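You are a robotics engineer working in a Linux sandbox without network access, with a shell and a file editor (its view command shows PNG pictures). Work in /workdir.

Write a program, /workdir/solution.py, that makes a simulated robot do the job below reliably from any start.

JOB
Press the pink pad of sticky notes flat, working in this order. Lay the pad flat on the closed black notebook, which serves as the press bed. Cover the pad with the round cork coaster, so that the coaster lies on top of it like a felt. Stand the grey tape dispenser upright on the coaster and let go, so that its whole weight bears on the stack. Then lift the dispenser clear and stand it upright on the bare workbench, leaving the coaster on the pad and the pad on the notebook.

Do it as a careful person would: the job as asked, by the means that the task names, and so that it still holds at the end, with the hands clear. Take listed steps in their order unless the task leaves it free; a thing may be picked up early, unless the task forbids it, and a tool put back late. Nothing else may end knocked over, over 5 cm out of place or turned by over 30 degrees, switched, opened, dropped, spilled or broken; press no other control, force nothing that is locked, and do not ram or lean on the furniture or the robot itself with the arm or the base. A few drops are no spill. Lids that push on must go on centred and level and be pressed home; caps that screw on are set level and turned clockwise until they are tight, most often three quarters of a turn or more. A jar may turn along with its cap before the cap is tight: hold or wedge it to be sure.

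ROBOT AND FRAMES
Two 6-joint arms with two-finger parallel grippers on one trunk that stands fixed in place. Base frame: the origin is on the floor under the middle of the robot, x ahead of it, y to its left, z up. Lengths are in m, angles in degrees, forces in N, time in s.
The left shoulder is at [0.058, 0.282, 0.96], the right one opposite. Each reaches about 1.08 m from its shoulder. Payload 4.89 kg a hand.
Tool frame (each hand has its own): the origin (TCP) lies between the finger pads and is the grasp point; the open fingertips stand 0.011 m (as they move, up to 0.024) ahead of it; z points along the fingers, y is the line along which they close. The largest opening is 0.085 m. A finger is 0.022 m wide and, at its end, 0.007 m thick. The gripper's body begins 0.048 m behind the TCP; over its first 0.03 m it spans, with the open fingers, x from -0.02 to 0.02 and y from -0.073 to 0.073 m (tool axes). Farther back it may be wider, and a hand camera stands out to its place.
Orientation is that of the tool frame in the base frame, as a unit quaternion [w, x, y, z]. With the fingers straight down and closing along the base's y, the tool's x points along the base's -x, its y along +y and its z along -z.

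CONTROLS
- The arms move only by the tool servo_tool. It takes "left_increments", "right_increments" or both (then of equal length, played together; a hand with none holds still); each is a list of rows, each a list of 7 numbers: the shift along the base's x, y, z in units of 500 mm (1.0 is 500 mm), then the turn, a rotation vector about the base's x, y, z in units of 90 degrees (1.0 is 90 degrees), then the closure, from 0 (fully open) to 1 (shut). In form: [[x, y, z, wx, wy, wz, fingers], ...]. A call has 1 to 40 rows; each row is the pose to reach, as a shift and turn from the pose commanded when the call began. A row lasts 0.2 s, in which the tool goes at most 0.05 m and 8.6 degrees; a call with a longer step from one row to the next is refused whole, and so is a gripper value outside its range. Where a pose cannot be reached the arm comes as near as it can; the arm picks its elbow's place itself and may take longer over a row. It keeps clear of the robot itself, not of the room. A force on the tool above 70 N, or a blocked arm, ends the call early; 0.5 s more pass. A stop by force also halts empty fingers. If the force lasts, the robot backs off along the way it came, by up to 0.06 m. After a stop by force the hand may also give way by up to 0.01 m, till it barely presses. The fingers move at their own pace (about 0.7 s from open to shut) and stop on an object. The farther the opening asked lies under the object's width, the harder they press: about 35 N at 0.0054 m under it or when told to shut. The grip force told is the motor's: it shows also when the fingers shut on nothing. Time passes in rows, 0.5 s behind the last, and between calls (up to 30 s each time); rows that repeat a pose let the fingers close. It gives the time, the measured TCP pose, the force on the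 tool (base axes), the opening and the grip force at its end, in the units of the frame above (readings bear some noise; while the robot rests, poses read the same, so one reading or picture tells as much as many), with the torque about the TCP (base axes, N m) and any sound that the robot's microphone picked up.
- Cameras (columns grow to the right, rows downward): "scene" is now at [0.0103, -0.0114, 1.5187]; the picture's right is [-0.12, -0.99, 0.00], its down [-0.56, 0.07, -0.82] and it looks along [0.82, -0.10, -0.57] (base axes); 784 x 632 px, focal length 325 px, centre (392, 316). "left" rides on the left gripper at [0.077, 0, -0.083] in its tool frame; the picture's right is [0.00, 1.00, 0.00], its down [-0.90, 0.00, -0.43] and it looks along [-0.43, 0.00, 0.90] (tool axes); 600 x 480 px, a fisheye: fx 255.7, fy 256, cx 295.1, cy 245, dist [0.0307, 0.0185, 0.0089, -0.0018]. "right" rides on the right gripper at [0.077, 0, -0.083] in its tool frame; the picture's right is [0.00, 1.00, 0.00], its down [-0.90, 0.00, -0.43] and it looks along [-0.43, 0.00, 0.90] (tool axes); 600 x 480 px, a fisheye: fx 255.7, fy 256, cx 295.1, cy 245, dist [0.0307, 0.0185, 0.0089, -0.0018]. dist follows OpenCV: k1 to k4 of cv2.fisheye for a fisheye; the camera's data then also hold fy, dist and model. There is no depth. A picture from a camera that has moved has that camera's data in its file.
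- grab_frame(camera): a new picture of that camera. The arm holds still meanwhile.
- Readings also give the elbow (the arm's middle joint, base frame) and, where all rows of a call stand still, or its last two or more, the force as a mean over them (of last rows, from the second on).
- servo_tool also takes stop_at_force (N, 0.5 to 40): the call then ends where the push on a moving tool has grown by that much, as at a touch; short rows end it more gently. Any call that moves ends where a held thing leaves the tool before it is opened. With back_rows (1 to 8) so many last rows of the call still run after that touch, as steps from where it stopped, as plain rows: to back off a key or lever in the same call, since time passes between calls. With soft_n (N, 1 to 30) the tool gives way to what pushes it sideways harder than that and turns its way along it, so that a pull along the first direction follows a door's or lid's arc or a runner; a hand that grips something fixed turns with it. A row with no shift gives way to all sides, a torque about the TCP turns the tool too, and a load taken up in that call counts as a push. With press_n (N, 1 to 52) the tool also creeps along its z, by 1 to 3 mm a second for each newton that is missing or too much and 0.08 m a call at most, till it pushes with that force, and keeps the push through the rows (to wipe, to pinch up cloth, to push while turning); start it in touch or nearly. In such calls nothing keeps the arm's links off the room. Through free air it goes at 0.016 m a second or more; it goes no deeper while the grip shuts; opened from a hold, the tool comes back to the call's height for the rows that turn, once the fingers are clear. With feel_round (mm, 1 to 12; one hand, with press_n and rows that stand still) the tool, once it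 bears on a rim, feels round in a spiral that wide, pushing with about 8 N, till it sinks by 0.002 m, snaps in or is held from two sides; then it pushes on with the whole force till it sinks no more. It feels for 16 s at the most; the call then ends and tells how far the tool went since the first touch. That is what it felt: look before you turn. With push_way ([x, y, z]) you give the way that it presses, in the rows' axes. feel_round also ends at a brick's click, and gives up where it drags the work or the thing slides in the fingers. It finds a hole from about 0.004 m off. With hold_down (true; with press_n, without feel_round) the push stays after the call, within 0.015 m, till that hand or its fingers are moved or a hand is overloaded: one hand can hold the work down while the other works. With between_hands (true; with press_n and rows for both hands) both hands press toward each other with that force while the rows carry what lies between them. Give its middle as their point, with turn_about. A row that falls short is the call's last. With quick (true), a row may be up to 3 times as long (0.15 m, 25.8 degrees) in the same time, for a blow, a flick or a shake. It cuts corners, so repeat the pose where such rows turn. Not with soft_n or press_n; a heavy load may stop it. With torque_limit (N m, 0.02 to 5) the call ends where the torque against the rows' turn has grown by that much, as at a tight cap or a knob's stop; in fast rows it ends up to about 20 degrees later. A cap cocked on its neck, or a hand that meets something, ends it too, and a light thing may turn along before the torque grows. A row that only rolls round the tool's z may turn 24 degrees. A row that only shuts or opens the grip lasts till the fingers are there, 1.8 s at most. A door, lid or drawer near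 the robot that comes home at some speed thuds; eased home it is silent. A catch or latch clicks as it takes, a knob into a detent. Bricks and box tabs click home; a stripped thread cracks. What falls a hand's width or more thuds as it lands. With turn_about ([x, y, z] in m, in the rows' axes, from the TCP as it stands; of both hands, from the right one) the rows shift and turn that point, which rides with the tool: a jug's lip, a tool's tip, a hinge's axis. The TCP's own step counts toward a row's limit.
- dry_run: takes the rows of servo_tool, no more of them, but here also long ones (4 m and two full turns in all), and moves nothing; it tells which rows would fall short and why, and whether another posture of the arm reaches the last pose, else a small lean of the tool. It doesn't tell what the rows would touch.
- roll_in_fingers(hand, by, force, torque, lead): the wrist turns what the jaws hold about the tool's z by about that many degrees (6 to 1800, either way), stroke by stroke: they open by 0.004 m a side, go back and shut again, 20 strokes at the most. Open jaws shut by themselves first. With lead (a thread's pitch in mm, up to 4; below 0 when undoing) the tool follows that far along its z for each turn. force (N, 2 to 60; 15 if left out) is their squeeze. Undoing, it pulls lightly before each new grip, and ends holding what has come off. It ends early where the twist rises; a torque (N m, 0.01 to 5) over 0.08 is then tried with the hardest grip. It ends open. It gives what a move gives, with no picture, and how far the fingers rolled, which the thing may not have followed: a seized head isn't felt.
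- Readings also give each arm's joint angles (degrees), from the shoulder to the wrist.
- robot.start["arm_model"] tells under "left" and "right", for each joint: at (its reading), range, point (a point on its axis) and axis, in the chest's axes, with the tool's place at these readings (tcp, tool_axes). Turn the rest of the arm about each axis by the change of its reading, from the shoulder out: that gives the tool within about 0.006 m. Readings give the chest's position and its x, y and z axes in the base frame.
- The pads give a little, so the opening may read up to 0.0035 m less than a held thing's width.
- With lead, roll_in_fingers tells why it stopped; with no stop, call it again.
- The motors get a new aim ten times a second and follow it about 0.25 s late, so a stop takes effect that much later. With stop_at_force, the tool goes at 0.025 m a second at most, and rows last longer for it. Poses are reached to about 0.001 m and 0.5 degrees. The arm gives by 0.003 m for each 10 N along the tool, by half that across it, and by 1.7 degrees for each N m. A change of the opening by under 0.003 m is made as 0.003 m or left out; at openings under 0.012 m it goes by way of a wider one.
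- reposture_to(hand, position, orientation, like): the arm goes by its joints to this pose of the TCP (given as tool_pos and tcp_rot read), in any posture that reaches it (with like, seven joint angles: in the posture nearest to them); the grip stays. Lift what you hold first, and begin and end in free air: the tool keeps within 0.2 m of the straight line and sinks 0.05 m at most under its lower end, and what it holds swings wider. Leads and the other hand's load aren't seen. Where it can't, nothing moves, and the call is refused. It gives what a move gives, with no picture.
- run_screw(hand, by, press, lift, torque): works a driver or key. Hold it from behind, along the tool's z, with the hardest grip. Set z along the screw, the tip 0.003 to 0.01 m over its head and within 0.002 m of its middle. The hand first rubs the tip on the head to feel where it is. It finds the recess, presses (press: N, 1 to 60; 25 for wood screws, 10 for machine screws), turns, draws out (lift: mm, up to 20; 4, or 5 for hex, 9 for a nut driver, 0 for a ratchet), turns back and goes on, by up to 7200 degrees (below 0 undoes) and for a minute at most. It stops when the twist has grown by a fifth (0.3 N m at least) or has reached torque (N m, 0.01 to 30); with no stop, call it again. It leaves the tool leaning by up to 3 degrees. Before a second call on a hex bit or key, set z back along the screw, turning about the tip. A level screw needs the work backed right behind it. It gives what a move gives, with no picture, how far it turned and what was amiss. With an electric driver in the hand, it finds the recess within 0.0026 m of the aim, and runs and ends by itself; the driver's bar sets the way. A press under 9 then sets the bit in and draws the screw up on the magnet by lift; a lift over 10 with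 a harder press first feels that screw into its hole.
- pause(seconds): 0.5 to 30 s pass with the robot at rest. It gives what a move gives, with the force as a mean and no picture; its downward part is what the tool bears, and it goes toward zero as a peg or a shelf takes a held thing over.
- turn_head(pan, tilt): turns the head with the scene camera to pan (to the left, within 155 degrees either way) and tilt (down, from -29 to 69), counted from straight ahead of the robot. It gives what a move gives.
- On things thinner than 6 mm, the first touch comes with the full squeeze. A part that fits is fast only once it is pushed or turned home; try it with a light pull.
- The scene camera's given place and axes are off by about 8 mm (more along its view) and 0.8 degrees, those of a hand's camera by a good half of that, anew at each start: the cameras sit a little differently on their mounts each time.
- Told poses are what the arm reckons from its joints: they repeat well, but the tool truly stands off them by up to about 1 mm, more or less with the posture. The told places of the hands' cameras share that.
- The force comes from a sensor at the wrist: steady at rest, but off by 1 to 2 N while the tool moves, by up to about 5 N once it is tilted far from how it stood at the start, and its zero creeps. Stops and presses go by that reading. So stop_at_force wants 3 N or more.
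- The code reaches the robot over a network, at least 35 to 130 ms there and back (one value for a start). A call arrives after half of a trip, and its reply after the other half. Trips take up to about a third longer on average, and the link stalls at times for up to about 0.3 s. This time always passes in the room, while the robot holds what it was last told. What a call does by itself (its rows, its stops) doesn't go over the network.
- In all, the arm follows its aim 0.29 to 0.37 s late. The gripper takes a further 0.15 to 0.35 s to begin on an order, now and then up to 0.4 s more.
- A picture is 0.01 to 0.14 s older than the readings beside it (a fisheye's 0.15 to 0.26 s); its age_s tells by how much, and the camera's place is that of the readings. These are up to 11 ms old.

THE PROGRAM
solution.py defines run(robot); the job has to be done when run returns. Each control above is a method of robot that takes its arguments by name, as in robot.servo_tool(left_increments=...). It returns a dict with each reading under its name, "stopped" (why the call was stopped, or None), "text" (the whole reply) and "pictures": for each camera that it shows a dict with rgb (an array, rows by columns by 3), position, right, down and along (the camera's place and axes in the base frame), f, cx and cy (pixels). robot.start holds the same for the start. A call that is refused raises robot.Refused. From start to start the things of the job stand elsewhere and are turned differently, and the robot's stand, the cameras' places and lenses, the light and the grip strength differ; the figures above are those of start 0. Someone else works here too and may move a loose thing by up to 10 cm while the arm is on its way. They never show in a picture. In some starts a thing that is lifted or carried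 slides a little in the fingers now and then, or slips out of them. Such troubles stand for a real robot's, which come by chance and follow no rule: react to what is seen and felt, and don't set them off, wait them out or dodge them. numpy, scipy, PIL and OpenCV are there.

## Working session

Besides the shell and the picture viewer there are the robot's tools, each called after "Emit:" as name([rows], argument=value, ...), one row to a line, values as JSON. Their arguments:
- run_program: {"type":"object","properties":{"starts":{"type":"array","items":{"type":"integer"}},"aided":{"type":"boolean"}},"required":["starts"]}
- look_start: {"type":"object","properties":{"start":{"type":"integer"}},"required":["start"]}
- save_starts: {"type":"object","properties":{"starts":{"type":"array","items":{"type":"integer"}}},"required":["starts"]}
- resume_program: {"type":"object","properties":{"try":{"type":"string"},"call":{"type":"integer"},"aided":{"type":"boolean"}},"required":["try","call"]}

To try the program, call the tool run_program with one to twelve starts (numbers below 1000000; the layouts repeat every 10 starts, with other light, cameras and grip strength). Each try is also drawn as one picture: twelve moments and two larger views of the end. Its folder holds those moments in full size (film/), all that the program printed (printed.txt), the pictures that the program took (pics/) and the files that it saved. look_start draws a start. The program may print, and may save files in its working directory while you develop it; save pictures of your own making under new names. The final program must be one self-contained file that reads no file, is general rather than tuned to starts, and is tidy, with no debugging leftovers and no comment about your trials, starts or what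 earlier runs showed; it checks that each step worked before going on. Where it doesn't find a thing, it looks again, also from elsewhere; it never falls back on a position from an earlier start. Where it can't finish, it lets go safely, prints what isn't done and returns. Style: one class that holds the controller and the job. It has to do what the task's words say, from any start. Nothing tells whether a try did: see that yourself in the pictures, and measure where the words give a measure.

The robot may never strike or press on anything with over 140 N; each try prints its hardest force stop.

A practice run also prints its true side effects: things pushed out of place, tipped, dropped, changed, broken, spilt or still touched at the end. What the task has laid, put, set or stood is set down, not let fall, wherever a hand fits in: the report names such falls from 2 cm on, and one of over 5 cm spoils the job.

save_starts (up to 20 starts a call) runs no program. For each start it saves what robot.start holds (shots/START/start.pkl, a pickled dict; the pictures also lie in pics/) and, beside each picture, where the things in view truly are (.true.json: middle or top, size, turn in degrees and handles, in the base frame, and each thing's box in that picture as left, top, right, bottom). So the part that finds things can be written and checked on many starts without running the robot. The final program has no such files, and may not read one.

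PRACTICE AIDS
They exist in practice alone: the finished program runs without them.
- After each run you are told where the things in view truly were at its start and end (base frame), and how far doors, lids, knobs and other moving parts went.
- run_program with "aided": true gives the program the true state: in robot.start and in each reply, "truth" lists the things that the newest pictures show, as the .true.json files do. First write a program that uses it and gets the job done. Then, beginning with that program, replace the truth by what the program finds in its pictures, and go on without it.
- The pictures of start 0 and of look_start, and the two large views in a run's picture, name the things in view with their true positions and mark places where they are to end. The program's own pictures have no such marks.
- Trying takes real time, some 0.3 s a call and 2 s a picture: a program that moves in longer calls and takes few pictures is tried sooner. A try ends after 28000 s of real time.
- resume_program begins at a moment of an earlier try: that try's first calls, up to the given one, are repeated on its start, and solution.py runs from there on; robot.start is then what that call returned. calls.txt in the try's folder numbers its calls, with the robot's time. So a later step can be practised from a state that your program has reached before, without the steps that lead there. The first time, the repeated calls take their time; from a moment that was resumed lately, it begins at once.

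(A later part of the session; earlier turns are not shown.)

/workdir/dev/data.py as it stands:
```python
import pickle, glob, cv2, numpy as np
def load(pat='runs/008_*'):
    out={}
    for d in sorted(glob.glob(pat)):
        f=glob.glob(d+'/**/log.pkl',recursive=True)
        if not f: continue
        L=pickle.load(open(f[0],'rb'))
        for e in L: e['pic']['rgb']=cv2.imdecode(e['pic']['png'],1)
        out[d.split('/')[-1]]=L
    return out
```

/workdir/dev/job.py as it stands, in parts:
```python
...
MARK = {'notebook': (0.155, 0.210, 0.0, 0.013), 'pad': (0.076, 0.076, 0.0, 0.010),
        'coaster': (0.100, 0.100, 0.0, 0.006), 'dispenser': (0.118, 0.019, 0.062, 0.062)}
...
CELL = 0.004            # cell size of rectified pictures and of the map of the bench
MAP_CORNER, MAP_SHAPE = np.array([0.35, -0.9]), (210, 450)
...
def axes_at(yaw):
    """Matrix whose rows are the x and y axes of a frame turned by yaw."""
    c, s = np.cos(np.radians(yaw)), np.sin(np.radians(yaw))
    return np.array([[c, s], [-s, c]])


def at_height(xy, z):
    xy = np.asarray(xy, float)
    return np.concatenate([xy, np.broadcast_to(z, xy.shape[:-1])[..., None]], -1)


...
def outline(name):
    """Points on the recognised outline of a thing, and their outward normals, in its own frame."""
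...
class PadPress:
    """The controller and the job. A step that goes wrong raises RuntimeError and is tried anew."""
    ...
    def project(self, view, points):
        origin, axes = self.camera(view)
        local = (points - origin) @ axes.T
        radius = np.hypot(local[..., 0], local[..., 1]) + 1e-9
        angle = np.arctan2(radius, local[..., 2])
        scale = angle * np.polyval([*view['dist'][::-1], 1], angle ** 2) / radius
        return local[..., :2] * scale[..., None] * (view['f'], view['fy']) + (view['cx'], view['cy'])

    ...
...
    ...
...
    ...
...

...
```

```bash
        mask = (np.hypot(columns - view['cx'], rows - view['cy']) < 0.48 * columns.shape[1]).astype(np.uint8)
        for hand in HANDS:
            opening = min(self.reading[hand + '_width'], OPEN)
            gap, end = opening / 2, fingertip(opening)
            boxes = [((-0.024, 0.024), (-0.075, 0.075), (-0.08, -0.045))]
            for s in (-1, 1):
                boxes += [((-0.014, 0.014), (s * (gap - 0.004), s * (gap + 0.014)), (end - 0.04, end + 0.004)),
                          ((-0.02, 0.02), (s * (gap - 0.008), s * (gap + 0.034)), (-0.05, end - 0.034))]
            for box in boxes:
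                corners = self.position(hand) + self.orientation(hand).apply(list(itertools.product(*box)))
                if ((corners - view['position']) @ view['axes'][2]).min() > 0:
                    cv2.fillConvexPoly(mask, cv2.convexHull(self.project(view, corners).astype(np.int32)), 0)
        return mask.astype(np.float32)

    def classify(self, view):
        """Add a layer for each thing and for bare wood, telling how well each pixel's colour fits it.

        Colours are taken relative to the bench's own, along axes that shadows hardly change.
        """
        log = np.log(cv2.GaussianBlur(view['rgb'].astype(np.float32) + 4, (0, 0), 0.9))
        colour = np.dstack([log[..., 0] - 1.55 * log[..., 1] + 0.55 * log[..., 2], log[..., 2] - log[..., 1], log[..., 1]])
        wood = self.wood.get(view['hand'])
        wooden = (view['valid'] > 0) & (abs(colour[..., 1] + 0.56) < 0.23)
        wooden &= abs(colour[..., 0] + 0.06) < 0.15 if wood is None else abs(colour[..., 0] - wood[0]) < 0.04
        if wooden.mean() > 0.04:
            wood = np.median(colour[wooden & (colour[..., 2] >= np.median(colour[wooden, 2]))], axis=0)
        if wood is None:
            raise RuntimeError('the workbench is not in view')
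        self.wood.setdefault(view['hand'], wood)
        red, pale, light = np.moveaxis(colour - wood, -1, 0)
        lit = ramp(light, -2.0, -1.6)
        tan = ramp(pale, 0.22, 0.12) * lit
        tape = ramp(red, -0.01, -0.05) * ramp(red, -0.22, -0.16) * tan
        glint = ramp(light, 0.1, 0.2) * ramp(pale, 0.02, 0.06) * ramp(cv2.blur(tape, (61, 61)), 0.01, 0.04)
        dark = np.maximum(ramp(pale, 0.08, 0.2) * ramp(light, 0.2, -0.1), ramp(light, -1.3, -1.6))
        view.update(
            pad=ramp(red, 0.12, 0.32) * ramp(pale, 0.0, 0.1) * ramp(red - 0.55 * pale, -0.05, 0.05) * lit,
            coaster=ramp(red, 0.02, 0.07) * ramp(red, 0.26, 0.18) * tan,
            dispenser=np.maximum(tape, glint),
            notebook=dark * ramp(pale, 0.7, 0.55) * (1 - ramp(abs(red), 0.15, 0.25) * lit),
            bare=ramp(red, -0.08, -0.05) * ramp(red, 0.2, 0.14) * ramp(pale, 0.16, 0.1) * ramp(light, -1.7, -1.4))

    def look(self, hand):
        picture = self.robot.grab_frame(camera=hand)['pictures'][hand]
        view = dict(picture, hand=hand, axes=np.array([picture[k] for k in ('right', 'down', 'along')]))
        view['valid'] = self.unhidden(view)
        self.classify(view)
        if self.bench is not None and self.held is None:
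            self.map_bench(view)
        return view

    def match(self, view, name, foot, near, radius):
        """Slide a template of the thing over the rectified picture: the best score, and its place."""
        length, width, _, top = MARK[name]
        border = 0.014
        half = int((np.hypot(length, width) / 2 + border) / CELL) + 1
        steps = np.arange(-half - int(radius / CELL), half + int(radius / CELL) + 1) * CELL
        points = at_height(near[:2] + lattice(steps, steps), foot + top)
        colour, valid, pink, bare = self.sample(view, (name, 'valid', 'pad', 'bare'), points)
        valid = valid * (self.steepness(view, points) > 0.45)
        contrast = 1 - colour
        if name == 'notebook':
            valid, contrast = valid * (pink < 0.5), bare
        patch = lattice(*[np.arange(-half, half + 1) * CELL] * 2)
        best_score, best_place = -1.0, None
        for yaw in range(0, {'coaster': 1, 'pad': 90}.get(name, 180), 6):
            outside = beyond(name, patch @ axes_at(yaw).T, MARK[name])
            score = 1.0
            for region, wanted in ((outside < -0.002, colour), ((outside > 0.004) & (outside < border), contrast)):
                kernel = (region / region.sum()).astype(np.float32)
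                seen = cv2.matchTemplate(valid, kernel, cv2.TM_CCORR)
                share = cv2.matchTemplate(wanted * valid, kernel, cv2.TM_CCORR) / np.maximum(seen, 0.5)
                score = score * (share if wanted is colour else ramp(share, 0.3, 1.0))
            i, j = np.unravel_index(score.argmax(), score.shape)
            if score[i, j] > best_score:
                best_score, best_place = float(score[i, j]), np.array([*points[i + half, j + half, :2], yaw])
        return best_score, best_place

    def steepness(self, view, points):
        """Cosine of the angle between the vertical and the line of sight."""
        sight = view['position'] - points
        return sight[..., 2] / np.linalg.norm(sight, axis=-1)

    def trace(self, view, name, foot, place, span):
        """Find the thing's edge within span of its expected outline, as rays in the camera's frame."""
        points, normals = outline(name)
        origin, axes = self.camera(view)
        xy, outward = place[:2] + points @ axes_at(place[2]), normals @ axes_at(place[2])
        facing = ((origin[:2] - xy) * outward).sum(1) > 0
        z = foot + np.where(facing, MARK[name][2], MARK[name][3])
        steps = np.linspace(-span, span, 61)
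        probes = at_height(xy[:, None] + outward[:, None] * steps[:, None], z[:, None])
        colour, valid = self.sample(view, (name, 'valid'), probes)
        last = np.cumsum(colour - 0.5, 1).argmax(1)
        agreement = np.where(np.arange(len(steps)) <= last[:, None], colour, 1 - colour).mean(1)
        clear = (valid.min(1) > 0.99) & (last > 5) & (last < len(steps) - 7) & (agreement > 0.7)
        hits = probes[np.arange(len(last)), last][clear]
        return dict(view=view, rays=(hits - origin) @ axes.T, z=z[clear], points=points[clear], normals=normals[clear])

    def misfit(self, edge, place, mount=None):
        """How far each traced edge point lies outside the outline of the thing at this place."""
        origin, axes = self.camera(edge['view'], mount)
        rays = edge['rays'] @ axes
        xy = origin[:2] + rays[:, :2] * ((edge['z'] - origin[2]) / rays[:, 2])[:, None]
        return (((xy - place[:2]) @ axes_at(place[2]).T - edge['points']) * edge['normals']).sum(1)

    def locate(self, view, name, near, radius, foot=None):
        """The thing's score, place, foot height and edge in a view, or None if it does not show there."""
        assumed = self.foot.get(name, self.bench) if foot is None else foot
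        score, place = self.match(view, name, assumed, near, radius)
        if score < 0.5:
            return None
        if foot is None and abs(self.support(name, place) - assumed) > 0.003:
            return self.locate(view, name, place, 0.04, self.support(name, place))
        for span in (0.012, 0.007):
            edge = self.trace(view, name, assumed, place, span)
            place = least_squares(lambda p, e, p0: np.r_[self.misfit(e, p) / 0.001, (p - p0) / (0.01, 0.01, 10)],
                                  place, args=(edge, place), loss='soft_l1', x_scale=(0.001, 0.001, 1)).x
        if (abs(self.misfit(edge, place)) < 0.005).sum() < 12:
            return None
        return dict(score=score, place=place, foot=assumed, edge=edge)

    def recognise(self, view, name, radius=0.16):
        """Update the thing's place from a view. Gives how far it lies from where it was thought to be."""
        sighting = self.locate(view, name, self.place[name], radius)
        if sighting is None:
            return np.inf
        distance = apart(sighting['place'], self.place[name])
        self.place[name], self.foot[name] = sighting['place'], sighting['foot']
        return distance

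    def look_over(self, hand, xy, yaw=None, height=0.17, offset=0.05):
        """A view from above xy, with the TCP that high over the bench and that far past xy."""
        yaw = self.bearing(hand, xy) if yaw is None else yaw
        self.travel({hand: (self.within_reach(hand, xy[:2] + offset * axes_at(yaw)[0], self.bench + height), yaw)})
        return self.look(hand)

    def find(self, hand, name):
        """Measure a thing's place from straight above. If it is gone, search the bench for it."""
        for attempt in range(3):
            yaw = self.bearing(hand, self.place[name]) + 60 * (attempt == 1)
            distance = self.recognise(self.look_over(hand, self.place[name], yaw, 0.19, 0.06), name)
            if distance < 0.03:
                return
            if distance == np.inf and attempt:
                break
        self.survey([name])
        raise RuntimeError(f'the {name} was not where it had been seen')

    def survey(self, names):
        """Look the bench over with both hands until all the named things have been seen."""
        height = min(self.position(h)[2] for h in HANDS) + 0.03 if self.bench is None else self.bench + 0.23
        views, best = [], {}
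        for count, pair in enumerate(LOOKOUTS):
            self.rise(HANDS, height - 0.05)
            self.opening = {h: OPEN for h in HANDS}
            self.move({h: (self.within_reach(h, p, height), p[2]) for h, p in zip(HANDS, pair)})
            views += [self.look(hand) for hand in HANDS]
            if count == 0:
                continue
            if self.bench is None:
                self.measure_bench(views)
            for name, view in itertools.product(names, views):
                sighting = self.locate(view, name, view['position'], 0.36)
                if sighting:
                    merit = sighting['score'] * self.steepness(view, at_height(sighting['place'][:2], self.bench)) ** 0.5
                    if merit > best.get(name, 0.45):
                        best[name], self.place[name], self.foot[name] = merit, sighting['place'], sighting['foot']
            views = []
            if len(best) == len(names):
                return
        raise RuntimeError('not found: ' + ', '.join(name for name in names if name not in best))

    def measure_bench(self, views):
        """Estimate the bench's height as that at which the views agree best."""
        xy = lattice(np.arange(0.6, 1.05, 0.006), np.arange(-0.5, 0.5, 0.006))

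        def agreement(z):
            layers = [self.sample(view, ('bare', 'valid'), at_height(xy, z)) for view in views]
            pairs = np.hstack([np.array([a, b])[:, (seen_a > 0.5) & (seen_b > 0.5)]
                               for (a, seen_a), (b, seen_b) in itertools.combinations(layers, 2)])
            return np.nan_to_num(np.corrcoef(pairs)[0, 1]) if pairs.shape[1] > 1000 else 0.0

        self.bench = float(max(views[0]['position'][2] - np.arange(0.2, 0.55, 0.005), key=agreement))
        for view in views:
            self.map_bench(view)

    def calibrate(self, hand):
        """Find how the camera truly sits on the hand from three views of the pad with the wrist turned."""
        if hand in self.calibrated:
            return
        sightings = []
        for turn, height, offset in ((-85, 0.16, 0.0), (0, 0.19, 0.07), (85, 0.13, 0.03)):
            pad = self.place['pad']
            view = self.look_over(hand, pad, self.bearing(hand, pad) + turn, height, offset)
            sighting = self.locate(view, 'pad', pad, 0.16)
            if sighting is None:
                self.find(hand, 'pad')
                raise RuntimeError('the pad was hidden')
            self.place['pad'], self.foot['pad'] = sighting['place'], sighting['foot']
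            sightings.append(sighting)
        pad = self.place['pad']

        def errors(p):
            misfits = [self.misfit(s['edge'], p[6:9] + (0, 0, 90 * round((s['place'][2] - pad[2]) / 90)), p[:6]) - blur
                       for s, blur in zip(sightings, p[9:])]
            return np.r_[np.concatenate(misfits) / 0.002, p[:3] / 0.004, p[3:6] / 0.007, p[9:] / 0.0005]

        fit = least_squares(errors, np.r_[np.zeros(6), pad, np.zeros(3)], loss='soft_l1',
                            x_scale=[0.001] * 8 + [1] + [0.001] * 3)
        if np.percentile(abs(fit.fun), 80) > 0.5 or np.linalg.norm(fit.x[:2]) > 0.02:
            raise RuntimeError('the views of the pad disagree')
        self.mount[hand], self.place['pad'] = fit.x[:6], fit.x[6:9]
        self.calibrated.add(hand)

    # ------------------------------------------------------------------ what lies where

    def top(self, name):
        return self.foot[name] + SIZE[name][2]

    def distance_to(self, name, xy):
        place = self.place[name]
        return beyond(name, (xy - place[:2]) @ axes_at(place[2]).T, SIZE[name])

    def support(self, name, xy):
        """The height of what a thing rests on with its middle at xy."""
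        below = itertools.takewhile(lambda other: other != name, SIZE)
        return max([self.top(other) for other in below
                    if other in self.place and self.distance_to(other, xy[:2]) < 0], default=self.bench)

    def map_points(self):
        return MAP_CORNER + lattice(np.arange(MAP_SHAPE[0]), np.arange(MAP_SHAPE[1])) * CELL

    def map_bench(self, view):
        """Note where the view shows bare wood, unless a steeper view told of that spot before."""
        points = at_height(self.map_points(), self.bench)
        bare, valid = self.sample(view, ('bare', 'valid'), points)
        steep = self.steepness(view, points)
        better = (valid > 0.99) & (steep > np.minimum(self.steepest, 0.75))
        self.bare[better], self.steepest[better] = bare[better], steep[better]

    def room_for(self, name, foot):
        """A function that gives how far points at height foot are from all but the named thing."""
        others = [other for other in self.place if other != name and self.top(other) > foot + 0.002]
        free = cv2.medianBlur((self.bare > 0.5).astype(np.uint8), 3)
        for flat in ('pad', 'coaster'):
            if flat in self.place:
                free[self.distance_to(flat, self.map_points()) < 0.01] = 1
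        field = CELL * (cv2.distanceTransform(free, cv2.DIST_L2, 5) - cv2.distanceTransform(1 - free, cv2.DIST_L2, 5))

        def room(xy):
            cells = np.clip(np.rint((xy - MAP_CORNER) / CELL).astype(int), 0, np.subtract(MAP_SHAPE, 1))
            mapped = field[cells[..., 0], cells[..., 1]] - CELL / 2 + (foot > self.bench + 0.002)
            return np.min([mapped] + [self.distance_to(other, xy) for other in others], axis=0)

        return room

    def hand_margin(self, hand, room, xy, yaw, opening):
        """The least of what a hand at bench level has to spare: round its fingers, round its body, and in reach."""
        xy = np.asarray(xy)
        fingers = lattice((-0.007, 0.007), (-opening / 2 - 0.005, opening / 2 + 0.005)).reshape(-1, 2)
        body = lattice((-0.02, 0.02), np.linspace(-0.07, 0.07, 5)).reshape(-1, 2)
        return np.min([room(xy[..., None, :] + fingers @ axes_at(yaw)).min(-1) - 0.006,
                       self.distance_to('dispenser', xy[..., None, :] + body @ axes_at(yaw)).min(-1) - 0.003,
                       self.slack(hand, xy, self.bench + 0.07),
                       0.002 * (150 - abs(yaw - self.bearing(hand, xy)))], axis=0)

    def handier(self, *places):
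        """The hand that reaches all these places with the most to spare."""
        return max(HANDS, key=lambda hand: min(self.slack(hand, p, self.bench + 0.1) for p in places))

    # ------------------------------------------------------------------ handling

    def touch_bench(self):
        """Measure the bench's height by touching a bare spot with the shut fingers."""
        hand = self.handier(self.place['pad'])
        xy = self.map_points().reshape(-1, 2)
        merit = (np.minimum(self.room_for(None, self.bench)(xy), 0.07) + np.minimum(self.slack(hand, xy, self.bench + TRAVEL), 0)
                 - 0.05 * np.linalg.norm(xy - self.place['pad'][:2], axis=1))
        spot = xy[merit.argmax()]
        self.travel({hand: (at_height(spot, self.bench + 0.06), self.bearing(hand, spot))}, 0.02)
        touched = self.lower([hand], 0.08, step=0.004)
        self.shift({hand: UP * 0.004}, 0.004)
        if not (touched and self.lower([hand], 0.04, step=0.0015)):
            raise RuntimeError('the bench was not felt')
        error = self.position(hand)[2] - fingertip(0.02) - self.bench
        self.bench += error
        self.foot = {name: foot + error for name, foot in self.foot.items()}

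    def squeeze(self):
        """The force with which the two hands press on what lies between them."""
        between = self.position('left') - self.position('right')
        left, right = (np.array(self.reading[h + '_ft_force']) - self.rest_force[h] for h in HANDS)
        return (left - right) @ between / np.linalg.norm(between) / 2

    def spread(self, distance, step=0.003):
        """Move each hand that far away from the other."""
        between = (self.position('left') - self.position('right')) * (1, 1, 0)
        self.shift({h: SIDE[h] * distance * between / np.linalg.norm(between) for h in HANDS}, step)

    def holds(self):
        name, hands = self.held
        if name == 'coaster':
            self.wait(hands)
            return self.squeeze() > 1.8
        width, force = self.reading[hands[0] + '_width'], self.reading[hands[0] + '_grasp_force']
        return abs(width - SIZE[name][1]) < 0.005 and force > 4

    def grasp(self, hand, name, yaw, along, height, opening):
        """Grip a thing that far along its middle line, with the TCP that high over its underside."""
        def grip_point(z):
            return at_height(self.place[name][:2] + along * axes_at(yaw)[0], z)

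        hover = self.top(name) + 0.03
        self.travel({hand: (grip_point(hover), yaw)})
        before = self.place[name]
        moved = self.recognise(self.look(hand), name)
        twist = wrap(self.place[name][2] - before[2], 90 if name == 'pad' else 180)
        if moved > 0.012 or abs(twist) > 6:
            raise RuntimeError(f'the {name} has been moved')
        self.move({hand: (grip_point(hover), yaw + twist)})
        if self.lower([hand], hover - self.foot[name] - height, step=0.004):
            raise RuntimeError(f'a finger met something beside the {name}')
        self.set_opening([hand], opening)
        self.held = (name, [hand])
        if not self.holds():
            self.let_go()
            raise RuntimeError(f'the jaws missed the {name}')

    def carry(self, goal, turn=0.0):
        """Carry the held thing to goal, turning it, only as high as what lies under it requires."""
        name, hands = self.held
        start = self.place[name]
        count = 2 + int(max(apart(start, goal) / 0.015, abs(turn) / 4))
        share = np.linspace(0, 1, count)
        way = start[:2] + share[:, None] * (goal[:2] - start[:2])
        radius = {'pad': 0.065, 'coaster': 0.08, 'dispenser': 0.09}[name]
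        floor = np.max([np.where(self.distance_to(other, way) < radius, self.top(other) + 0.009, self.bench + 0.015)
                        for other in self.place if other != name], axis=0)
        height = (floor - 0.008 * np.maximum(abs(np.subtract.outer(*[np.arange(count)] * 2)) - 1, 0)).max(1)
        arms = {h: self.position(h)[:2] - start[:2] for h in hands}
        if height[0] > self.foot[name]:
            stopped = self.shift({h: UP * (height[0] - self.foot[name]) for h in hands}, 0.006)
            self.foot[name] = height[0]
            if stopped or not self.holds():
                raise RuntimeError(f'the {name} slipped as it was lifted')
        before = np.mean([self.position(h) for h in hands], axis=0)
        stopped = self.play({h: [(np.r_[xy + arms[h] @ axes_at(turn * t) - start[:2] - arms[h], z - self.foot[name]],
                                  Rotation.from_euler('z', turn * t, degrees=True))
                                 for xy, z, t in zip(way, height, share)] for h in hands})
        gone = np.mean([self.position(h) for h in hands], axis=0) - before
        self.place[name], self.foot[name] = start + (*gone[:2], turn), self.foot[name] + gone[2]
        if stopped or not self.holds():
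            raise RuntimeError(f'the {name} slipped on the way')
        self.place[name][:2] = goal[:2]

    def set_down(self):
        """Lower the held thing until it rests, and let go of it."""
        name, hands = self.held
        rest = self.support(name, self.place[name])
        force = TOUCH + 2 * (name == 'dispenser')
        if not self.lower(hands, self.foot[name] - rest + 0.008, force, 0.002) and self.holds():
            self.lower(hands, rest - self.bench + 0.004, force, 0.002)
        self.foot[name] = rest
        self.let_go()

    def let_go(self):
        name, hands = self.held
        if name == 'coaster':
            self.spread(RIM_GAP + 0.002)
        else:
            self.set_opening(hands, OPEN)
        self.held = None
        self.rise(hands, self.bench + TRAVEL)

    def recover(self):
        """Put down what is still held and get the hands clear of the bench."""
        if self.held and self.holds():
            self.set_down()
        elif self.held:
            name = self.held[0]
            self.foot[name] = self.support(name, self.place[name])
            self.let_go()
        if self.bench is not None:
            self.rise(HANDS, self.bench + TRAVEL)

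    # ------------------------------------------------------------------ the pad

    def press_spot(self):
        """The spot on the notebook that is nearest to its middle and within the reach of both hands."""
        notebook = self.place['notebook']
        local = lattice(np.linspace(-0.025, 0.025, 11), np.linspace(-0.055, 0.055, 23)).reshape(-1, 2)
        xy = notebook[:2] + local @ axes_at(notebook[2])
        slack = np.min([self.slack(hand, xy, self.bench + TRAVEL) for hand in HANDS], axis=0)
        return xy[(np.minimum(slack, 0.005) - 0.1 * np.linalg.norm(local, axis=1)).argmax()]

    def lay_pad(self):
        hand = self.handier(self.place['pad'], self.press_spot())
        self.find(hand, 'notebook')
        self.calibrate(hand)
        self.find(hand, 'pad')
        pad, room = self.place['pad'], self.room_for('pad', self.foot['pad'])
        straight = self.bearing(hand, pad)

        def merit(grip):
            yaw, along = grip
            margin = self.hand_margin(hand, room, pad[:2] + along * axes_at(yaw)[0], yaw, OPEN)
            return min(margin, 0.012) - 0.3 * abs(along) - 2e-5 * abs(yaw - straight)

        nearest = straight + wrap(pad[2] - straight, 90)
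        yaw, along = max(itertools.product(nearest + np.array([-90, 0, 90]), (0, -0.01, 0.01, -0.02, 0.02)), key=merit)
        opening = SIZE['pad'][1] - 0.003
        self.grasp(hand, 'pad', yaw, along, fingertip(opening) + 0.001, opening)
        for _ in range(3):
            spot = self.press_spot()
            turn = wrap(self.place['notebook'][2] - self.yaw(hand), 90)
            if abs(self.yaw(hand) + turn - self.bearing(hand, spot)) > 135:
                turn -= 90 * np.sign(self.yaw(hand))
            self.carry(spot, turn)
            self.recognise(self.look(hand), 'notebook')
            if apart(self.press_spot(), spot) < 0.012:
                break
        self.set_down()
        self.find(hand, 'notebook')
        self.find(hand, 'pad')

    # ------------------------------------------------------------------ the coaster

    @staticmethod
    def forks(centre, angle, distance):
        """Each hand's (xy, yaw) on opposite sides of centre, cameras outward, on a line turned by angle from y."""
        return {h: (centre + SIDE[h] * distance * axes_at(angle)[1], angle - 90 * SIDE[h]) for h in HANDS}

    def hold_margin(self, room, centres):
        """For a coaster at each centre: the best line on which to hold it, and what the hands have to spare there."""
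        angles = np.array(sorted(range(-45, 46, 5), key=abs))
        margins = np.array([np.min([self.hand_margin(hand, room, xy, yaw, FORK) for distance in (RIM, RIM + RIM_GAP)
                                    for hand, (xy, yaw) in self.forks(centres, angle, distance).items()], axis=0)
                            for angle in angles])
        return angles[np.minimum(margins, 0.012).argmax(0)], margins.max(0)

    def seat_fork(self, hand):
        """Lower a fork until its tips are just clear of what the coaster lies on."""
        level = self.foot['coaster'] + fingertip(FORK)
        touched = self.lower([hand], self.position(hand)[2] - level + 0.004)
        height = self.position(hand)[2]
        if touched and height > level + 0.0035:
            raise RuntimeError('a finger met something beside the coaster')
        self.shift({hand: UP * (max(height, level - 0.0015) + 0.001 - height if touched else level + 0.001 - height)}, 0.004)

    def bring_forks(self, forks):
        """Set forks beside the rim; forks(centre) gives each hand's (xy, yaw)."""
        def goals():
            hover = self.top('coaster') + 0.04
            return {h: (at_height(xy, hover), yaw) for h, (xy, yaw) in forks(self.place['coaster'][:2]).items()}

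        hands = list(goals())
        self.travel(goals())
        if self.recognise(self.look(hands[0]), 'coaster') > 0.008:
            raise RuntimeError('the coaster has been moved')
        self.opening.update({hand: FORK for hand in hands})
        self.move(goals())
        self.wait(hands)
        for hand in hands:
            self.seat_fork(hand)

    def push_coaster(self, room):
        """Slide the coaster by its rim toward a place where both hands can take it."""
        centre = self.place['coaster'][:2]
        lengths = np.arange(0, 0.25, 0.01)
        best = (self.hold_margin(room, centre)[1] + 0.002, None)
        for heading in range(-180, 180, 15):
            ahead = axes_at(heading)[0]
            way = centre + lengths[:, None] * ahead
            gain = np.minimum(self.hold_margin(room, way)[1], 0.015) - 0.03 * lengths
            clear = room(way) - SIZE['coaster'][0] / 2 >= min(room(centre) - SIZE['coaster'][0] / 2 - 0.002, 0.004)
            for hand in HANDS:
                yaw = self.bearing(hand, centre) + wrap(heading - self.bearing(hand, centre), 180)
                margin = np.minimum(self.hand_margin(hand, room, way - RIM * ahead, yaw, FORK),
                                    self.hand_margin(hand, room, centre - (RIM + RIM_GAP) * ahead, yaw, FORK))
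                margin = np.minimum.accumulate(np.where(clear, margin, -1))
                merit = np.where((margin > 0) & (lengths > 0), gain + 0.3 * np.minimum(margin - 0.008, 0), -1)
                if merit.max() > best[0]:
                    best = (merit.max(), (hand, yaw, ahead, lengths[merit.argmax()]))
        if best[1] is None:
            return False
        hand, yaw, ahead, length = best[1]
        self.bring_forks(lambda c: {hand: (c - (RIM + RIM_GAP) * ahead, yaw)})
        blocked = self.shift({hand: at_height((RIM_GAP + length) * ahead, 0)}, 0.005, stop_at_force=2 * TOUCH)
        self.place['coaster'][:2] = self.position(hand)[:2] + RIM * ahead
        self.shift({hand: at_height(-RIM_GAP * ahead, 0)}, 0.004)
        if blocked:
            raise RuntimeError('the coaster would not slide')
        return True

    def clasp_coaster(self, angle):
        """Take the coaster between both hands' forks."""
        self.bring_forks(lambda centre: self.forks(centre, angle, RIM + RIM_GAP))
        self.wait(HANDS)
        self.rest_force = {h: np.array(self.reading[h + '_ft_force']) for h in HANDS}
        self.spread(-RIM_GAP + 0.001)
        self.held = ('coaster', HANDS)
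        for _ in range(12):
            self.wait(HANDS)
            if self.squeeze() > SQUEEZE - 0.7:
                break
            self.spread(-np.clip((SQUEEZE - self.squeeze()) / 4000, 0.0003, 0.001))
        left, right = self.position('left'), self.position('right')
        if self.squeeze() < SQUEEZE / 2 or abs(apart(left, right) / 2 - RIM) > 0.005:
            self.let_go()
            raise RuntimeError('the hands missed the coaster')
        self.place['coaster'][:2] = (left + right)[:2] / 2

    def cover_pad(self):
        for hand in HANDS:
            self.calibrate(hand)
        for _ in range(5):
            self.find(self.handier(self.place['coaster']), 'coaster')
            room = self.room_for('coaster', self.foot['coaster'])
            angle, margin = self.hold_margin(room, self.place['coaster'][:2])
            if margin > 0.003 or self.foot['coaster'] > self.bench + 0.002 or not self.push_coaster(room):
                break
        if margin < -0.004:
            raise RuntimeError('there is no room to take the coaster')
        self.clasp_coaster(angle)
        pad = self.place['pad']

        def merit(final):
            slack = min(self.slack(h, xy, self.bench + TRAVEL) for h, (xy, _) in self.forks(pad[:2], final, RIM).items())
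            return min(slack, 0.01) - 1e-5 * abs(final - angle)

        self.carry(pad, max(range(-45, 46, 5), key=merit) - angle)
        self.set_down()
        self.find(self.handier(pad), 'coaster')

    # ------------------------------------------------------------------ the dispenser

    def take_dispenser(self, hand):
        self.find(hand, 'dispenser')
        straight = self.bearing(hand, self.place['dispenser'])
        self.grasp(hand, 'dispenser', straight + wrap(self.place['dispenser'][2] - straight, 180), 0.0, 0.035, FORK)

    def weigh_down(self):
        hand = self.handier(self.place['dispenser'], self.place['coaster'])
        self.take_dispenser(hand)
        if self.dispenser_home is None:
            self.dispenser_home = self.place['dispenser'].copy()
        self.carry(self.place['coaster'])
        self.set_down()
        self.reading = self.robot.pause(seconds=4)
        self.find(hand, 'dispenser')
        self.pressed = apart(self.place['dispenser'], self.place['coaster']) < 0.02

    def bare_spot(self, hand, near, yaw):
        """The place nearest to near where the dispenser and the fingers have bare bench all round."""
        xy = near[:2] + lattice(*[np.arange(-0.25, 0.251, 0.01)] * 2).reshape(-1, 2)
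        sole = lattice(np.linspace(-0.08, 0.08, 11), np.linspace(-0.03, 0.03, 5)).reshape(-1, 2)
        footprint = np.vstack([sole, [(0, -0.055), (0, 0.055)]]) @ axes_at(yaw)
        margin = np.minimum(self.room_for('dispenser', self.bench)(xy[:, None] + footprint).min(1),
                            self.slack(hand, xy, self.bench + TRAVEL) + 0.02)
        best = (np.minimum(margin, 0.02) - 0.03 * np.linalg.norm(xy - near[:2], axis=1)).argmax()
        if margin[best] < 0.004:
            raise RuntimeError('there is no bare spot for the dispenser')
        return xy[best]

    def put_away(self):
        hand = self.handier(self.place['dispenser'], self.dispenser_home)
        self.look_over(hand, self.dispenser_home, height=0.22)
        spot = self.bare_spot(hand, self.dispenser_home, self.place['dispenser'][2])
        self.take_dispenser(hand)
        self.carry(spot)
        self.set_down()
        self.find(hand, 'dispenser')
        self.find(hand, 'coaster')

    # ------------------------------------------------------------------ the job

    def steps_left(self):
        """The steps that remain, judged by where the things were last seen, as (method, description)."""
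        steps = [(self.find_things, 'find the things'), (self.lay_pad, 'lay the pad on the notebook'),
                 (self.cover_pad, 'cover the pad with the coaster'), (self.weigh_down, 'stand the dispenser on the coaster'),
                 (self.put_away, 'stand the dispenser on the bare bench')]
        if not self.surveyed:
            return steps
        if self.distance_to('notebook', self.place['pad'][:2]) > -SIZE['pad'][0] / 2:
            self.pressed = False
            return steps[1:]
        if apart(self.place['coaster'], self.place['pad']) > 0.012:
            self.pressed = False
            return steps[2:]
        if not self.pressed:
            return steps[3:]
        dispenser = self.place['dispenser']
        sole = lattice(np.linspace(-0.075, 0.075, 7), (-0.029, 0.029)) @ axes_at(dispenser[2])
        return steps[4:] if self.distance_to('notebook', dispenser[:2] + sole).min() < 0 else []

    def find_things(self):
        self.survey(list(SIZE))
        self.touch_bench()
        self.surveyed = True

    def run(self):
        self.surveyed = False
        for _ in range(16):
            if not self.steps_left():
                break
            step, description = self.steps_left()[0]
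            try:
                step()
            except (RuntimeError, self.robot.Refused) as trouble:
                print(f'While trying to {description}: {trouble}.')
                self.recover()
        if self.bench is not None:
            self.rise(HANDS, self.bench + 0.22)
        undone = [description for _, description in self.steps_left()]
        print('Not done: ' + '; '.join(undone) + '.' if undone else 'The pad has been pressed.')


def run(robot):
    PadPress(robot).run()
E
cat > dev/hooks.py <<'E'


# ======== development hooks ========
import pickle, traceback
_TN={'pad':'sticky notes','notebook':'notebook','coaster':'coaster','dispenser':'tape dispenser'}
class _Spy:
    def __init__(s,r):
        s.r=r; s.start=r.start; s.Refused=r.Refused; s.truth={}; s.n=0; s.f=open('log.txt','w'); s.note(r.start); s.clock=0; s.pics=[]
    def log(s,*a): print(*a,file=s.f,flush=True)
    def note(s,r):
        for x in r.get('truth') or []:
            if x['name'] in _TN.values():
                o=s.truth.get(x['name'])
                if o and (np.linalg.norm(np.subtract(o['centre'],x['centre']))>0.0015 or o['tilt']!=x['tilt']): s.log('      TRUTH',x['name'],x['centre'],x['yaw'],'tilt',x['tilt'])
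                s.truth[x['name']]=x
    def __getattr__(s,k):
        def f(**kw):
            s.n+=1
            r=getattr(s.r,k)(**kw)
            if k=='grab_frame': s.log(f'{s.n:3d} pic',kw['camera'])
            else:
                hs=[h for h in HANDS if h+'_increments' in kw]
                s.log(f"{s.n:3d} {r['clock']:.0f}s",k[:5],*[f"{h[0]}{len(kw[h+'_increments'])} {r[h+'_tool_pos']} F{r[h+'_ft_force']} w{r[h+'_width']} g{r[h+'_grasp_force']}" for h in hs],('T%s'%r[hs[0]+'_torque'] if len(hs)==1 and r[hs[0]+'_grasp_force']>4 else ''),(r['stopped'] or '').replace('the force on the tool changed by as much as was asked','TOUCH')[:(40 if 'as was asked' in (r['stopped'] or '') else 300)])
            s.note(r); return r
        return f
class _Dev(PadPress):
    def look(s,hand):
        v=super().look(hand)
        p={k:v[k] for k in ('position','right','down','along','f','fy','cx','cy','dist')}; p['png']=cv2.imencode('.png',v['rgb'])[1]
        s.robot.pics.append(dict(n=s.robot.n,hand=hand,pic=p,reading={k:x for k,x in s.reading.items() if k.startswith(('left_','right_'))},truth=dict(s.robot.truth),mount=dict(s.mount),bench=s.bench,place={k:x.copy() for k,x in s.place.items()},foot=dict(s.foot),wood=dict(s.wood),held=s.held))
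        return v
    def match(s,view,name,foot,near,radius):
        r=super().match(view,name,foot,near,radius); s._m=r; return r
    def locate(s,view,name,near,radius,foot=None):
        r=super().locate(view,name,near,radius,foot)
        if foot is None:
            t=s.robot.truth.get(_TN[name])
            if r:
                e='' if not t else 'err %.1f %.1f %.1f'%(*(1e3*(r['place'][:2]-t['centre'][:2])),wrap(r['place'][2]-t['yaw'],{'pad':90,'coaster':1e-6}.get(name,180)))
                s.robot.log('      see',name,np.round(r['place'],3),'foot %.3f score %.2f n %d'%(r['foot'],r['score'],len(r['edge']['z'])),e)
            elif radius<0.3: s.robot.log('      MISS',name,'%.2f'%s._m[0],np.round(s._m[1],3))
        return r
def _wrap(n):
    def f(s,*a,**k):
        s.robot.log('>>',n,*[x for x in a if not callable(x) and not isinstance(x,list)])
        try: r=getattr(PadPress,n)(s,*a,**k)
        except Exception as e:
            s.robot.log('!!',n,repr(e)); raise
        if n=='calibrate': s.robot.log('   mount',np.round(s.mount[a[0]]*1e3,1))
        if n in('measure_bench','touch_bench'): s.robot.log('   bench',s.bench)
        return r
    setattr(_Dev,n,f)
for _n in ('lay_pad','cover_pad','weigh_down','put_away','measure_bench','touch_bench','calibrate','push_coaster','clasp_coaster','grasp','carry','set_down','recover'): _wrap(_n)
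def run(robot):
    spy=_Spy(robot)
    try: _Dev(spy).run()
    except Exception: traceback.print_exc(); print(traceback.format_exc())
    pickle.dump(spy.pics,open('log.pkl','wb'))
E
cat > dev/build.sh <<'E'
cat /workdir/dev/job.py /workdir/dev/hooks.py > /workdir/solution.py
E
sh dev/build.sh
cat > dev/t5.py <<'E'
import sys,time; sys.path.insert(0,'dev')
from data import *; from job import *
class R: pass
D=load()
np.set_printoptions(precision=3,suppress=True)
for k,L in D.items():
    r=R(); s=int(k[9:]); r.start=pickle.load(open(f'shots/{s}/start.pkl','rb'))
    j=PadPress(r); views=[]
    for e in L[:4]:
        h=e['hand']; o='left' if h=='right' else 'right'
        j.reading={h+'_tool_pos':e['pos'],h+'_tcp_rot':e['quat'],h+'_width':e['width'],o+'_tool_pos':[0,0,2],o+'_tcp_rot':e['quat'],o+'_width':.085}
        r.grab_frame=lambda camera:{'pictures':{camera:e['pic']}}
        views.append(j.look(h))
    t=time.time(); j.measure_bench(views); o=f'{s} bench {j.bench:.3f} {time.time()-t:.1f}s'
    for n in SIZE:
        o+=' | '+n[:4]
        for v in views:
            x=j.locate(v,n,v['position'],0.36)
            tr=L[3]['truth'][{'pad':'sticky notes','dispenser':'tape dispenser'}.get(n,n)]
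            if x: o+=' %.2f(%.0f)'%(x['score'],1e3*apart(x['place'],tr['centre']))
    print(o)
E
python3 dev/t5.py
```

```text
10 bench 0.768 0.4s | note 0.56(69) 0.95(20) 0.96(2) 0.95(7) | pad 1.00(5) 0.99(4) | coas 0.95(3) 0.99(4) 0.98(6) | disp 0.86(3) 0.69(31)
11 bench 0.758 0.4s | note 0.97(11) 0.97(1) 0.97(12) | pad 1.00(4) 0.76(5) 0.99(6) | coas 0.94(7) 0.96(6) 0.73(3) | disp 0.89(9) 0.62(1043) 0.69(30)
12 bench 0.763 0.4s | note 0.93(25) 0.94(9) 0.93(12) | pad 1.00(8) 0.99(6) | coas 0.86(6) 0.91(6) 0.91(13) | disp 0.95(3) 0.53(869) 0.94(25) 0.62(89)
13 bench 0.768 0.4s | note 0.93(8) 0.94(21) 0.95(4) | pad 1.00(2) 0.98(5) | coas 0.98(7) 0.98(8) | disp 0.92(11) 0.97(22)
14 bench 0.757 0.4s | note 0.72(20) 0.57(21) 0.69(7) 0.71(8) | pad 0.99(6) 0.99(8) 1.00(3) | coas 0.94(7) 0.96(7) 0.95(8) | disp 0.97(11) 0.56(1144) 0.99(22)
15 bench 0.758 0.4s | note 0.54(366) 0.94(12) 0.93(14) 0.96(4) | pad 1.00(6) 0.53(18) | coas 0.94(9) 0.96(6) 0.93(6) | disp 0.99(10) 0.55(1103) 0.56(21)
16 bench 0.772 0.4s | note 0.83(23) 0.56(28) 0.57(33) | pad 0.98(1) 1.00(11) | coas 0.97(8) 0.98(9) 0.97(11) | disp 0.97(6) 0.94(23)
17 bench 0.773 0.4s | note 0.95(14) 0.92(11) 0.94(2) | pad 1.00(3) 1.00(5) | coas 0.97(7) 0.98(5) 0.99(4) | disp 0.88(16) 0.85(16) 0.83(15)
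18 bench 0.758 0.4s | note 0.97(6) 0.97(3) 0.97(7) | pad 0.98(6) 0.98(8) 0.98(11) | coas 0.98(7) 0.94(4) 0.95(6) | disp 0.98(4) 0.59(1037) 0.80(12)
19 bench 0.768 0.4s | note 0.94(22) 0.97(8) 0.95(3) | pad 0.99(7) 0.97(2) 0.99(6) | coas 0.97(6) 0.99(5) 0.97(7) | disp 0.98(12) 0.56(815) 0.87(4) 0.75(42)
7 bench 0.768 0.4s | note 0.93(24) 0.94(13) 0.92(5) | pad 1.00(4) 1.00(4) | coas 0.97(6) 0.98(1) 0.97(12) | disp 0.86(23) 0.83(7) 0.84(21)
9 bench 0.763 0.4s | note 0.97(16) 0.96(9) 0.98(6) | pad 0.99(5) 0.98(3) 0.99(5) | coas 0.99(4) 1.00(3) 0.97(5) | disp 0.97(9) 0.56(817) 0.89(9) 0.74(33)
```

```bash
cd /workdir; cat > dev/t6.py <<'E'
import sys,time,ast; sys.path.insert(0,'dev')
from data import *; from job import *
class R: pass
ims=[]
for s,i,n in ast.literal_eval(sys.argv[1]):
    L=load(f'runs/008_start{s}')[f'008_start{s}']
    r=R(); r.start=pickle.load(open(f'shots/{s}/start.pkl','rb')); j=PadPress(r); e=L[i]
    h=e['hand']; o='left' if h=='right' else 'right'
    j.reading={h+'_tool_pos':e['pos'],h+'_tcp_rot':e['quat'],h+'_width':e['width'],o+'_tool_pos':[0,0,2],o+'_tcp_rot':e['quat'],o+'_width':.085}
    r.grab_frame=lambda camera:{'pictures':{camera:e['pic']}}
    v=j.look(h); j.bench=.76
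    c=np.zeros(v['rgb'].shape,np.float32)
    for m,col in (('pad',(255,0,255)),('coaster',(0,128,255)),('dispenser',(0,255,0)),('notebook',(255,100,0)),('bare',(70,70,70))): c+=v[m][...,None]*np.array(col,np.float32)
    rgb=v['rgb'][:,:,::-1].copy(); x=j.locate(v,n,v['position'],.36)
    if x:
        for q in j.project(v,at_height(x['place'][:2]+outline(n)[0]@axes_at(x['place'][2]),.76+MARK[n][3])): cv2.circle(rgb,tuple(q.round().astype(int)),1,(0,0,255),-1)
    ims.append(np.vstack([rgb,np.clip(c,0,255).astype(np.uint8)]))
cv2.imwrite('dev/a.png',np.hstack(ims))
E
python3 dev/t6.py "[(14,3,'notebook'),(16,2,'notebook'),(16,4,'notebook')]"
```

```text
(no output)
```

View /workdir/dev/a.png

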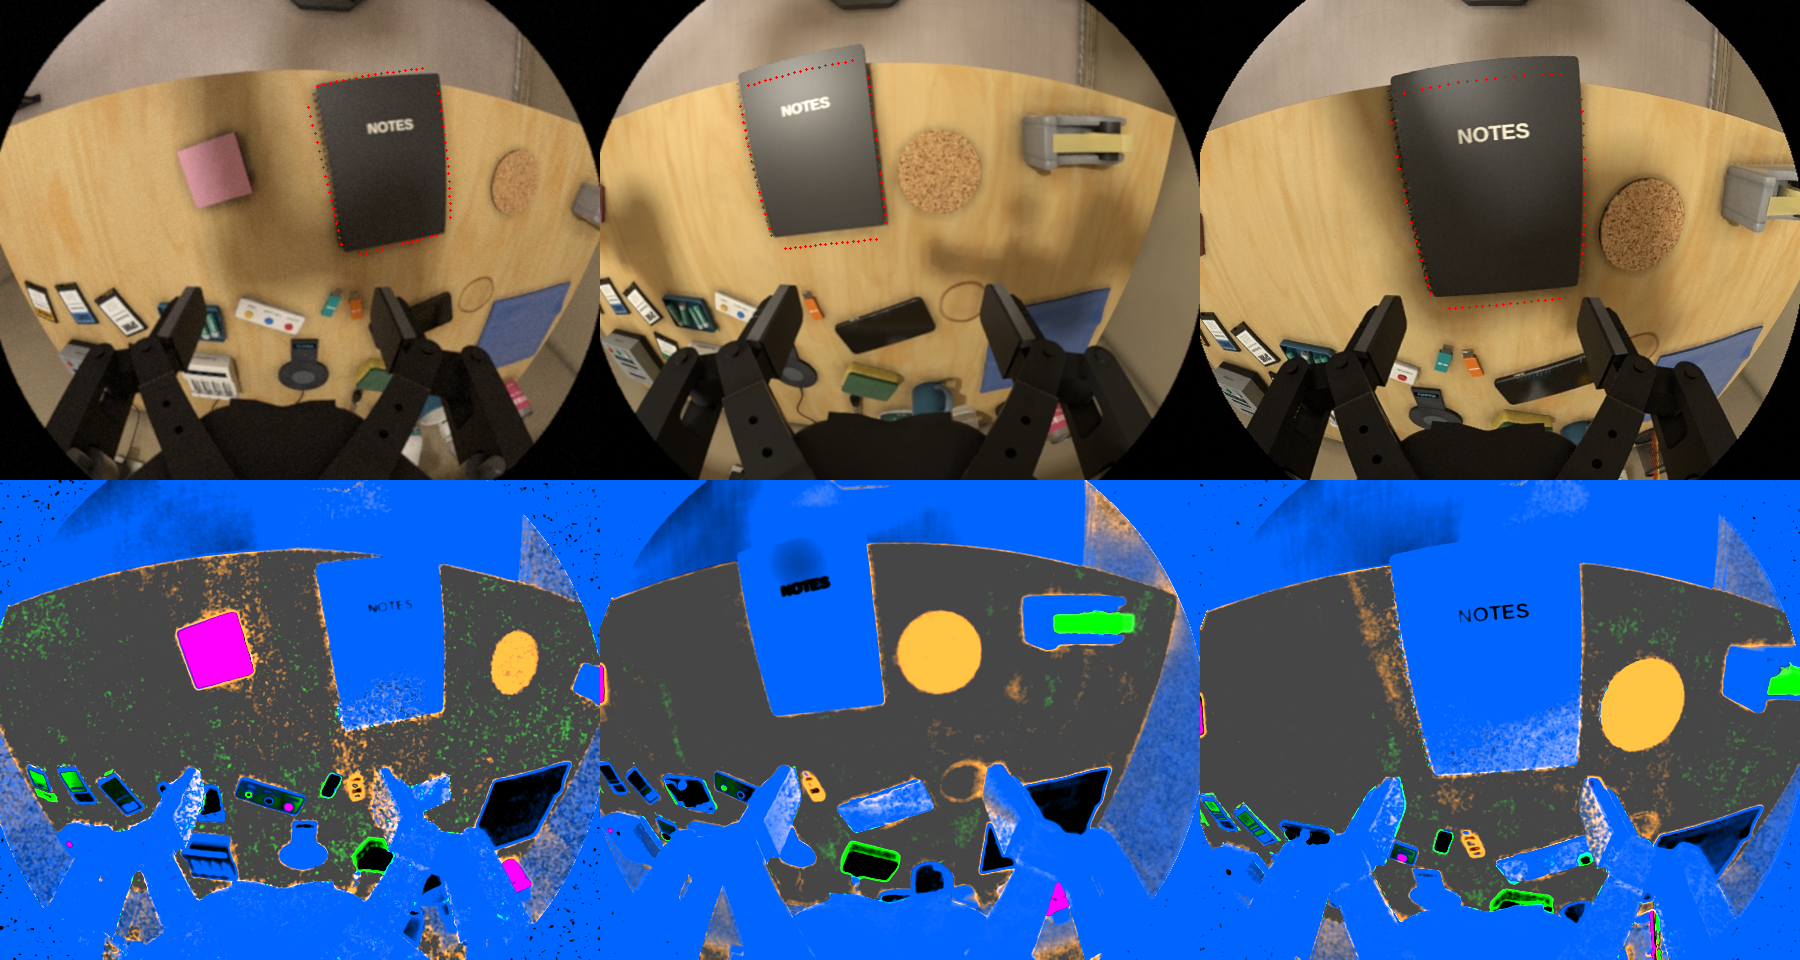

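```bash
cd /workdir; python3 - <<'E'
s=open('dev/job.py').read()
s=s.replace("valid, contrast = valid * (pink < 0.5), bare","valid, contrast = valid * (pink < 0.5) * self.mapped(self.bench_top(), points[..., :2]), bare")
s=s.replace('''    def room_for(self, name, foot):''','''    @staticmethod
    def mapped(layer, xy):
        cells = np.clip(np.rint((xy - MAP_CORNER) / CELL).astype(int), 0, np.subtract(MAP_SHAPE, 1))
        return layer[cells[..., 0], cells[..., 1]]

    def bench_top(self):
        """Map of the bench top: the convex hull of the wide stretches of bare wood."""
        wide = cv2.morphologyEx((self.bare > 0.8).astype(np.uint8), cv2.MORPH_OPEN, np.ones((7, 7), np.uint8))
        _, labels, stats, _ = cv2.connectedComponentsWithStats(wide)
        areas = stats[:, cv2.CC_STAT_AREA] * (np.arange(len(stats)) > 0)
        large = (areas > 0.15 * areas.max())[labels].astype(np.uint8)
        return cv2.fillConvexPoly(large, cv2.convexHull(cv2.findNonZero(large)), 1) if large.any() else large

    def room_for(self, name, foot):''')
s=s.replace('''            cells = np.clip(np.rint((xy - MAP_CORNER) / CELL).astype(int), 0, np.subtract(MAP_SHAPE, 1))
            mapped = field[cells[..., 0], cells[..., 1]] - CELL / 2 + (foot > self.bench + 0.002)
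            return np.min([mapped] + [self.distance_to(other, xy) for other in others], axis=0)''','''            clutter = self.mapped(field, xy) - CELL / 2 if foot < self.bench + 0.002 else np.ones(xy.shape[:-1])
            return np.min([clutter] + [self.distance_to(other, xy) for other in others], axis=0)''')
open('dev/job.py','w').write(s)
s=open('dev/t5.py').read()
s=s.replace("D=load()","D=load(); ims=[]").replace("    print(o)","    print(o); ims.append(np.dstack([j.bench_top()*120,j.bare*255,j.bare*255]).astype(np.uint8)[::-1,::-1])")
s+="cv2.imwrite('dev/a.png',np.vstack([np.hstack(ims[i:i+3]) for i in range(0,12,3)]))\n"
open('dev/t5.py','w').write(s)
E
python3 dev/t5.py
```

```text
10 bench 0.768 0.4s | note 0.56(69) 0.95(20) 0.96(2) 0.95(7) | pad 1.00(5) 0.99(4) | coas 0.95(3) 0.99(4) 0.98(6) | disp 0.86(3) 0.69(31)
11 bench 0.758 0.4s | note 0.97(11) 0.97(1) 0.97(12) | pad 1.00(4) 0.76(5) 0.99(6) | coas 0.94(7) 0.96(6) 0.73(3) | disp 0.89(9) 0.62(1043) 0.69(30)
12 bench 0.763 0.4s | note 0.93(25) 0.94(9) 0.93(12) | pad 1.00(8) 0.99(6) | coas 0.86(6) 0.91(6) 0.91(13) | disp 0.95(3) 0.53(869) 0.94(25) 0.62(89)
13 bench 0.768 0.4s | note 0.93(8) 0.94(21) 0.95(4) | pad 1.00(2) 0.98(5) | coas 0.98(7) 0.98(8) | disp 0.92(11) 0.97(22)
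14 bench 0.757 0.4s | note 0.88(20) 0.61(21) 0.85(6) 0.94(6) | pad 0.99(6) 0.99(8) 1.00(3) | coas 0.94(7) 0.96(7) 0.95(8) | disp 0.97(11) 0.56(1144) 0.99(22)
15 bench 0.758 0.4s | note 0.54(366) 0.94(12) 0.93(14) 0.96(4) | pad 1.00(6) 0.53(18) | coas 0.94(9) 0.96(6) 0.93(6) | disp 0.99(10) 0.55(1103) 0.56(21)
16 bench 0.772 0.4s | note 0.93(23) 0.91(14) 0.90(13) | pad 0.98(1) 1.00(11) | coas 0.97(8) 0.98(9) 0.97(11) | disp 0.97(6) 0.94(23)
17 bench 0.773 0.4s | note 0.95(14) 0.92(11) 0.94(2) | pad 1.00(3) 1.00(5) | coas 0.97(7) 0.98(5) 0.99(4) | disp 0.88(16) 0.85(16) 0.83(15)
18 bench 0.758 0.4s | note 0.97(6) 0.97(3) 0.97(7) | pad 0.98(6) 0.98(8) 0.98(11) | coas 0.98(7) 0.94(4) 0.95(6) | disp 0.98(4) 0.59(1037) 0.80(12)
19 bench 0.768 0.3s | note 0.94(22) 0.97(8) 0.95(3) | pad 0.99(7) 0.97(2) 0.99(6) | coas 0.97(6) 0.99(5) 0.97(7) | disp 0.98(12) 0.56(815) 0.87(4) 0.75(42)
7 bench 0.768 0.3s | note 0.93(24) 0.94(13) 0.92(5) | pad 1.00(4) 1.00(4) | coas 0.97(6) 0.98(1) 0.97(12) | disp 0.86(23) 0.83(7) 0.84(21)
9 bench 0.763 0.3s | note 0.97(16) 0.96(9) 0.98(6) | pad 0.99(5) 0.98(3) 0.99(5) | coas 0.99(4) 1.00(3) 0.97(5) | disp 0.97(9) 0.56(817) 0.89(9) 0.74(33)
```

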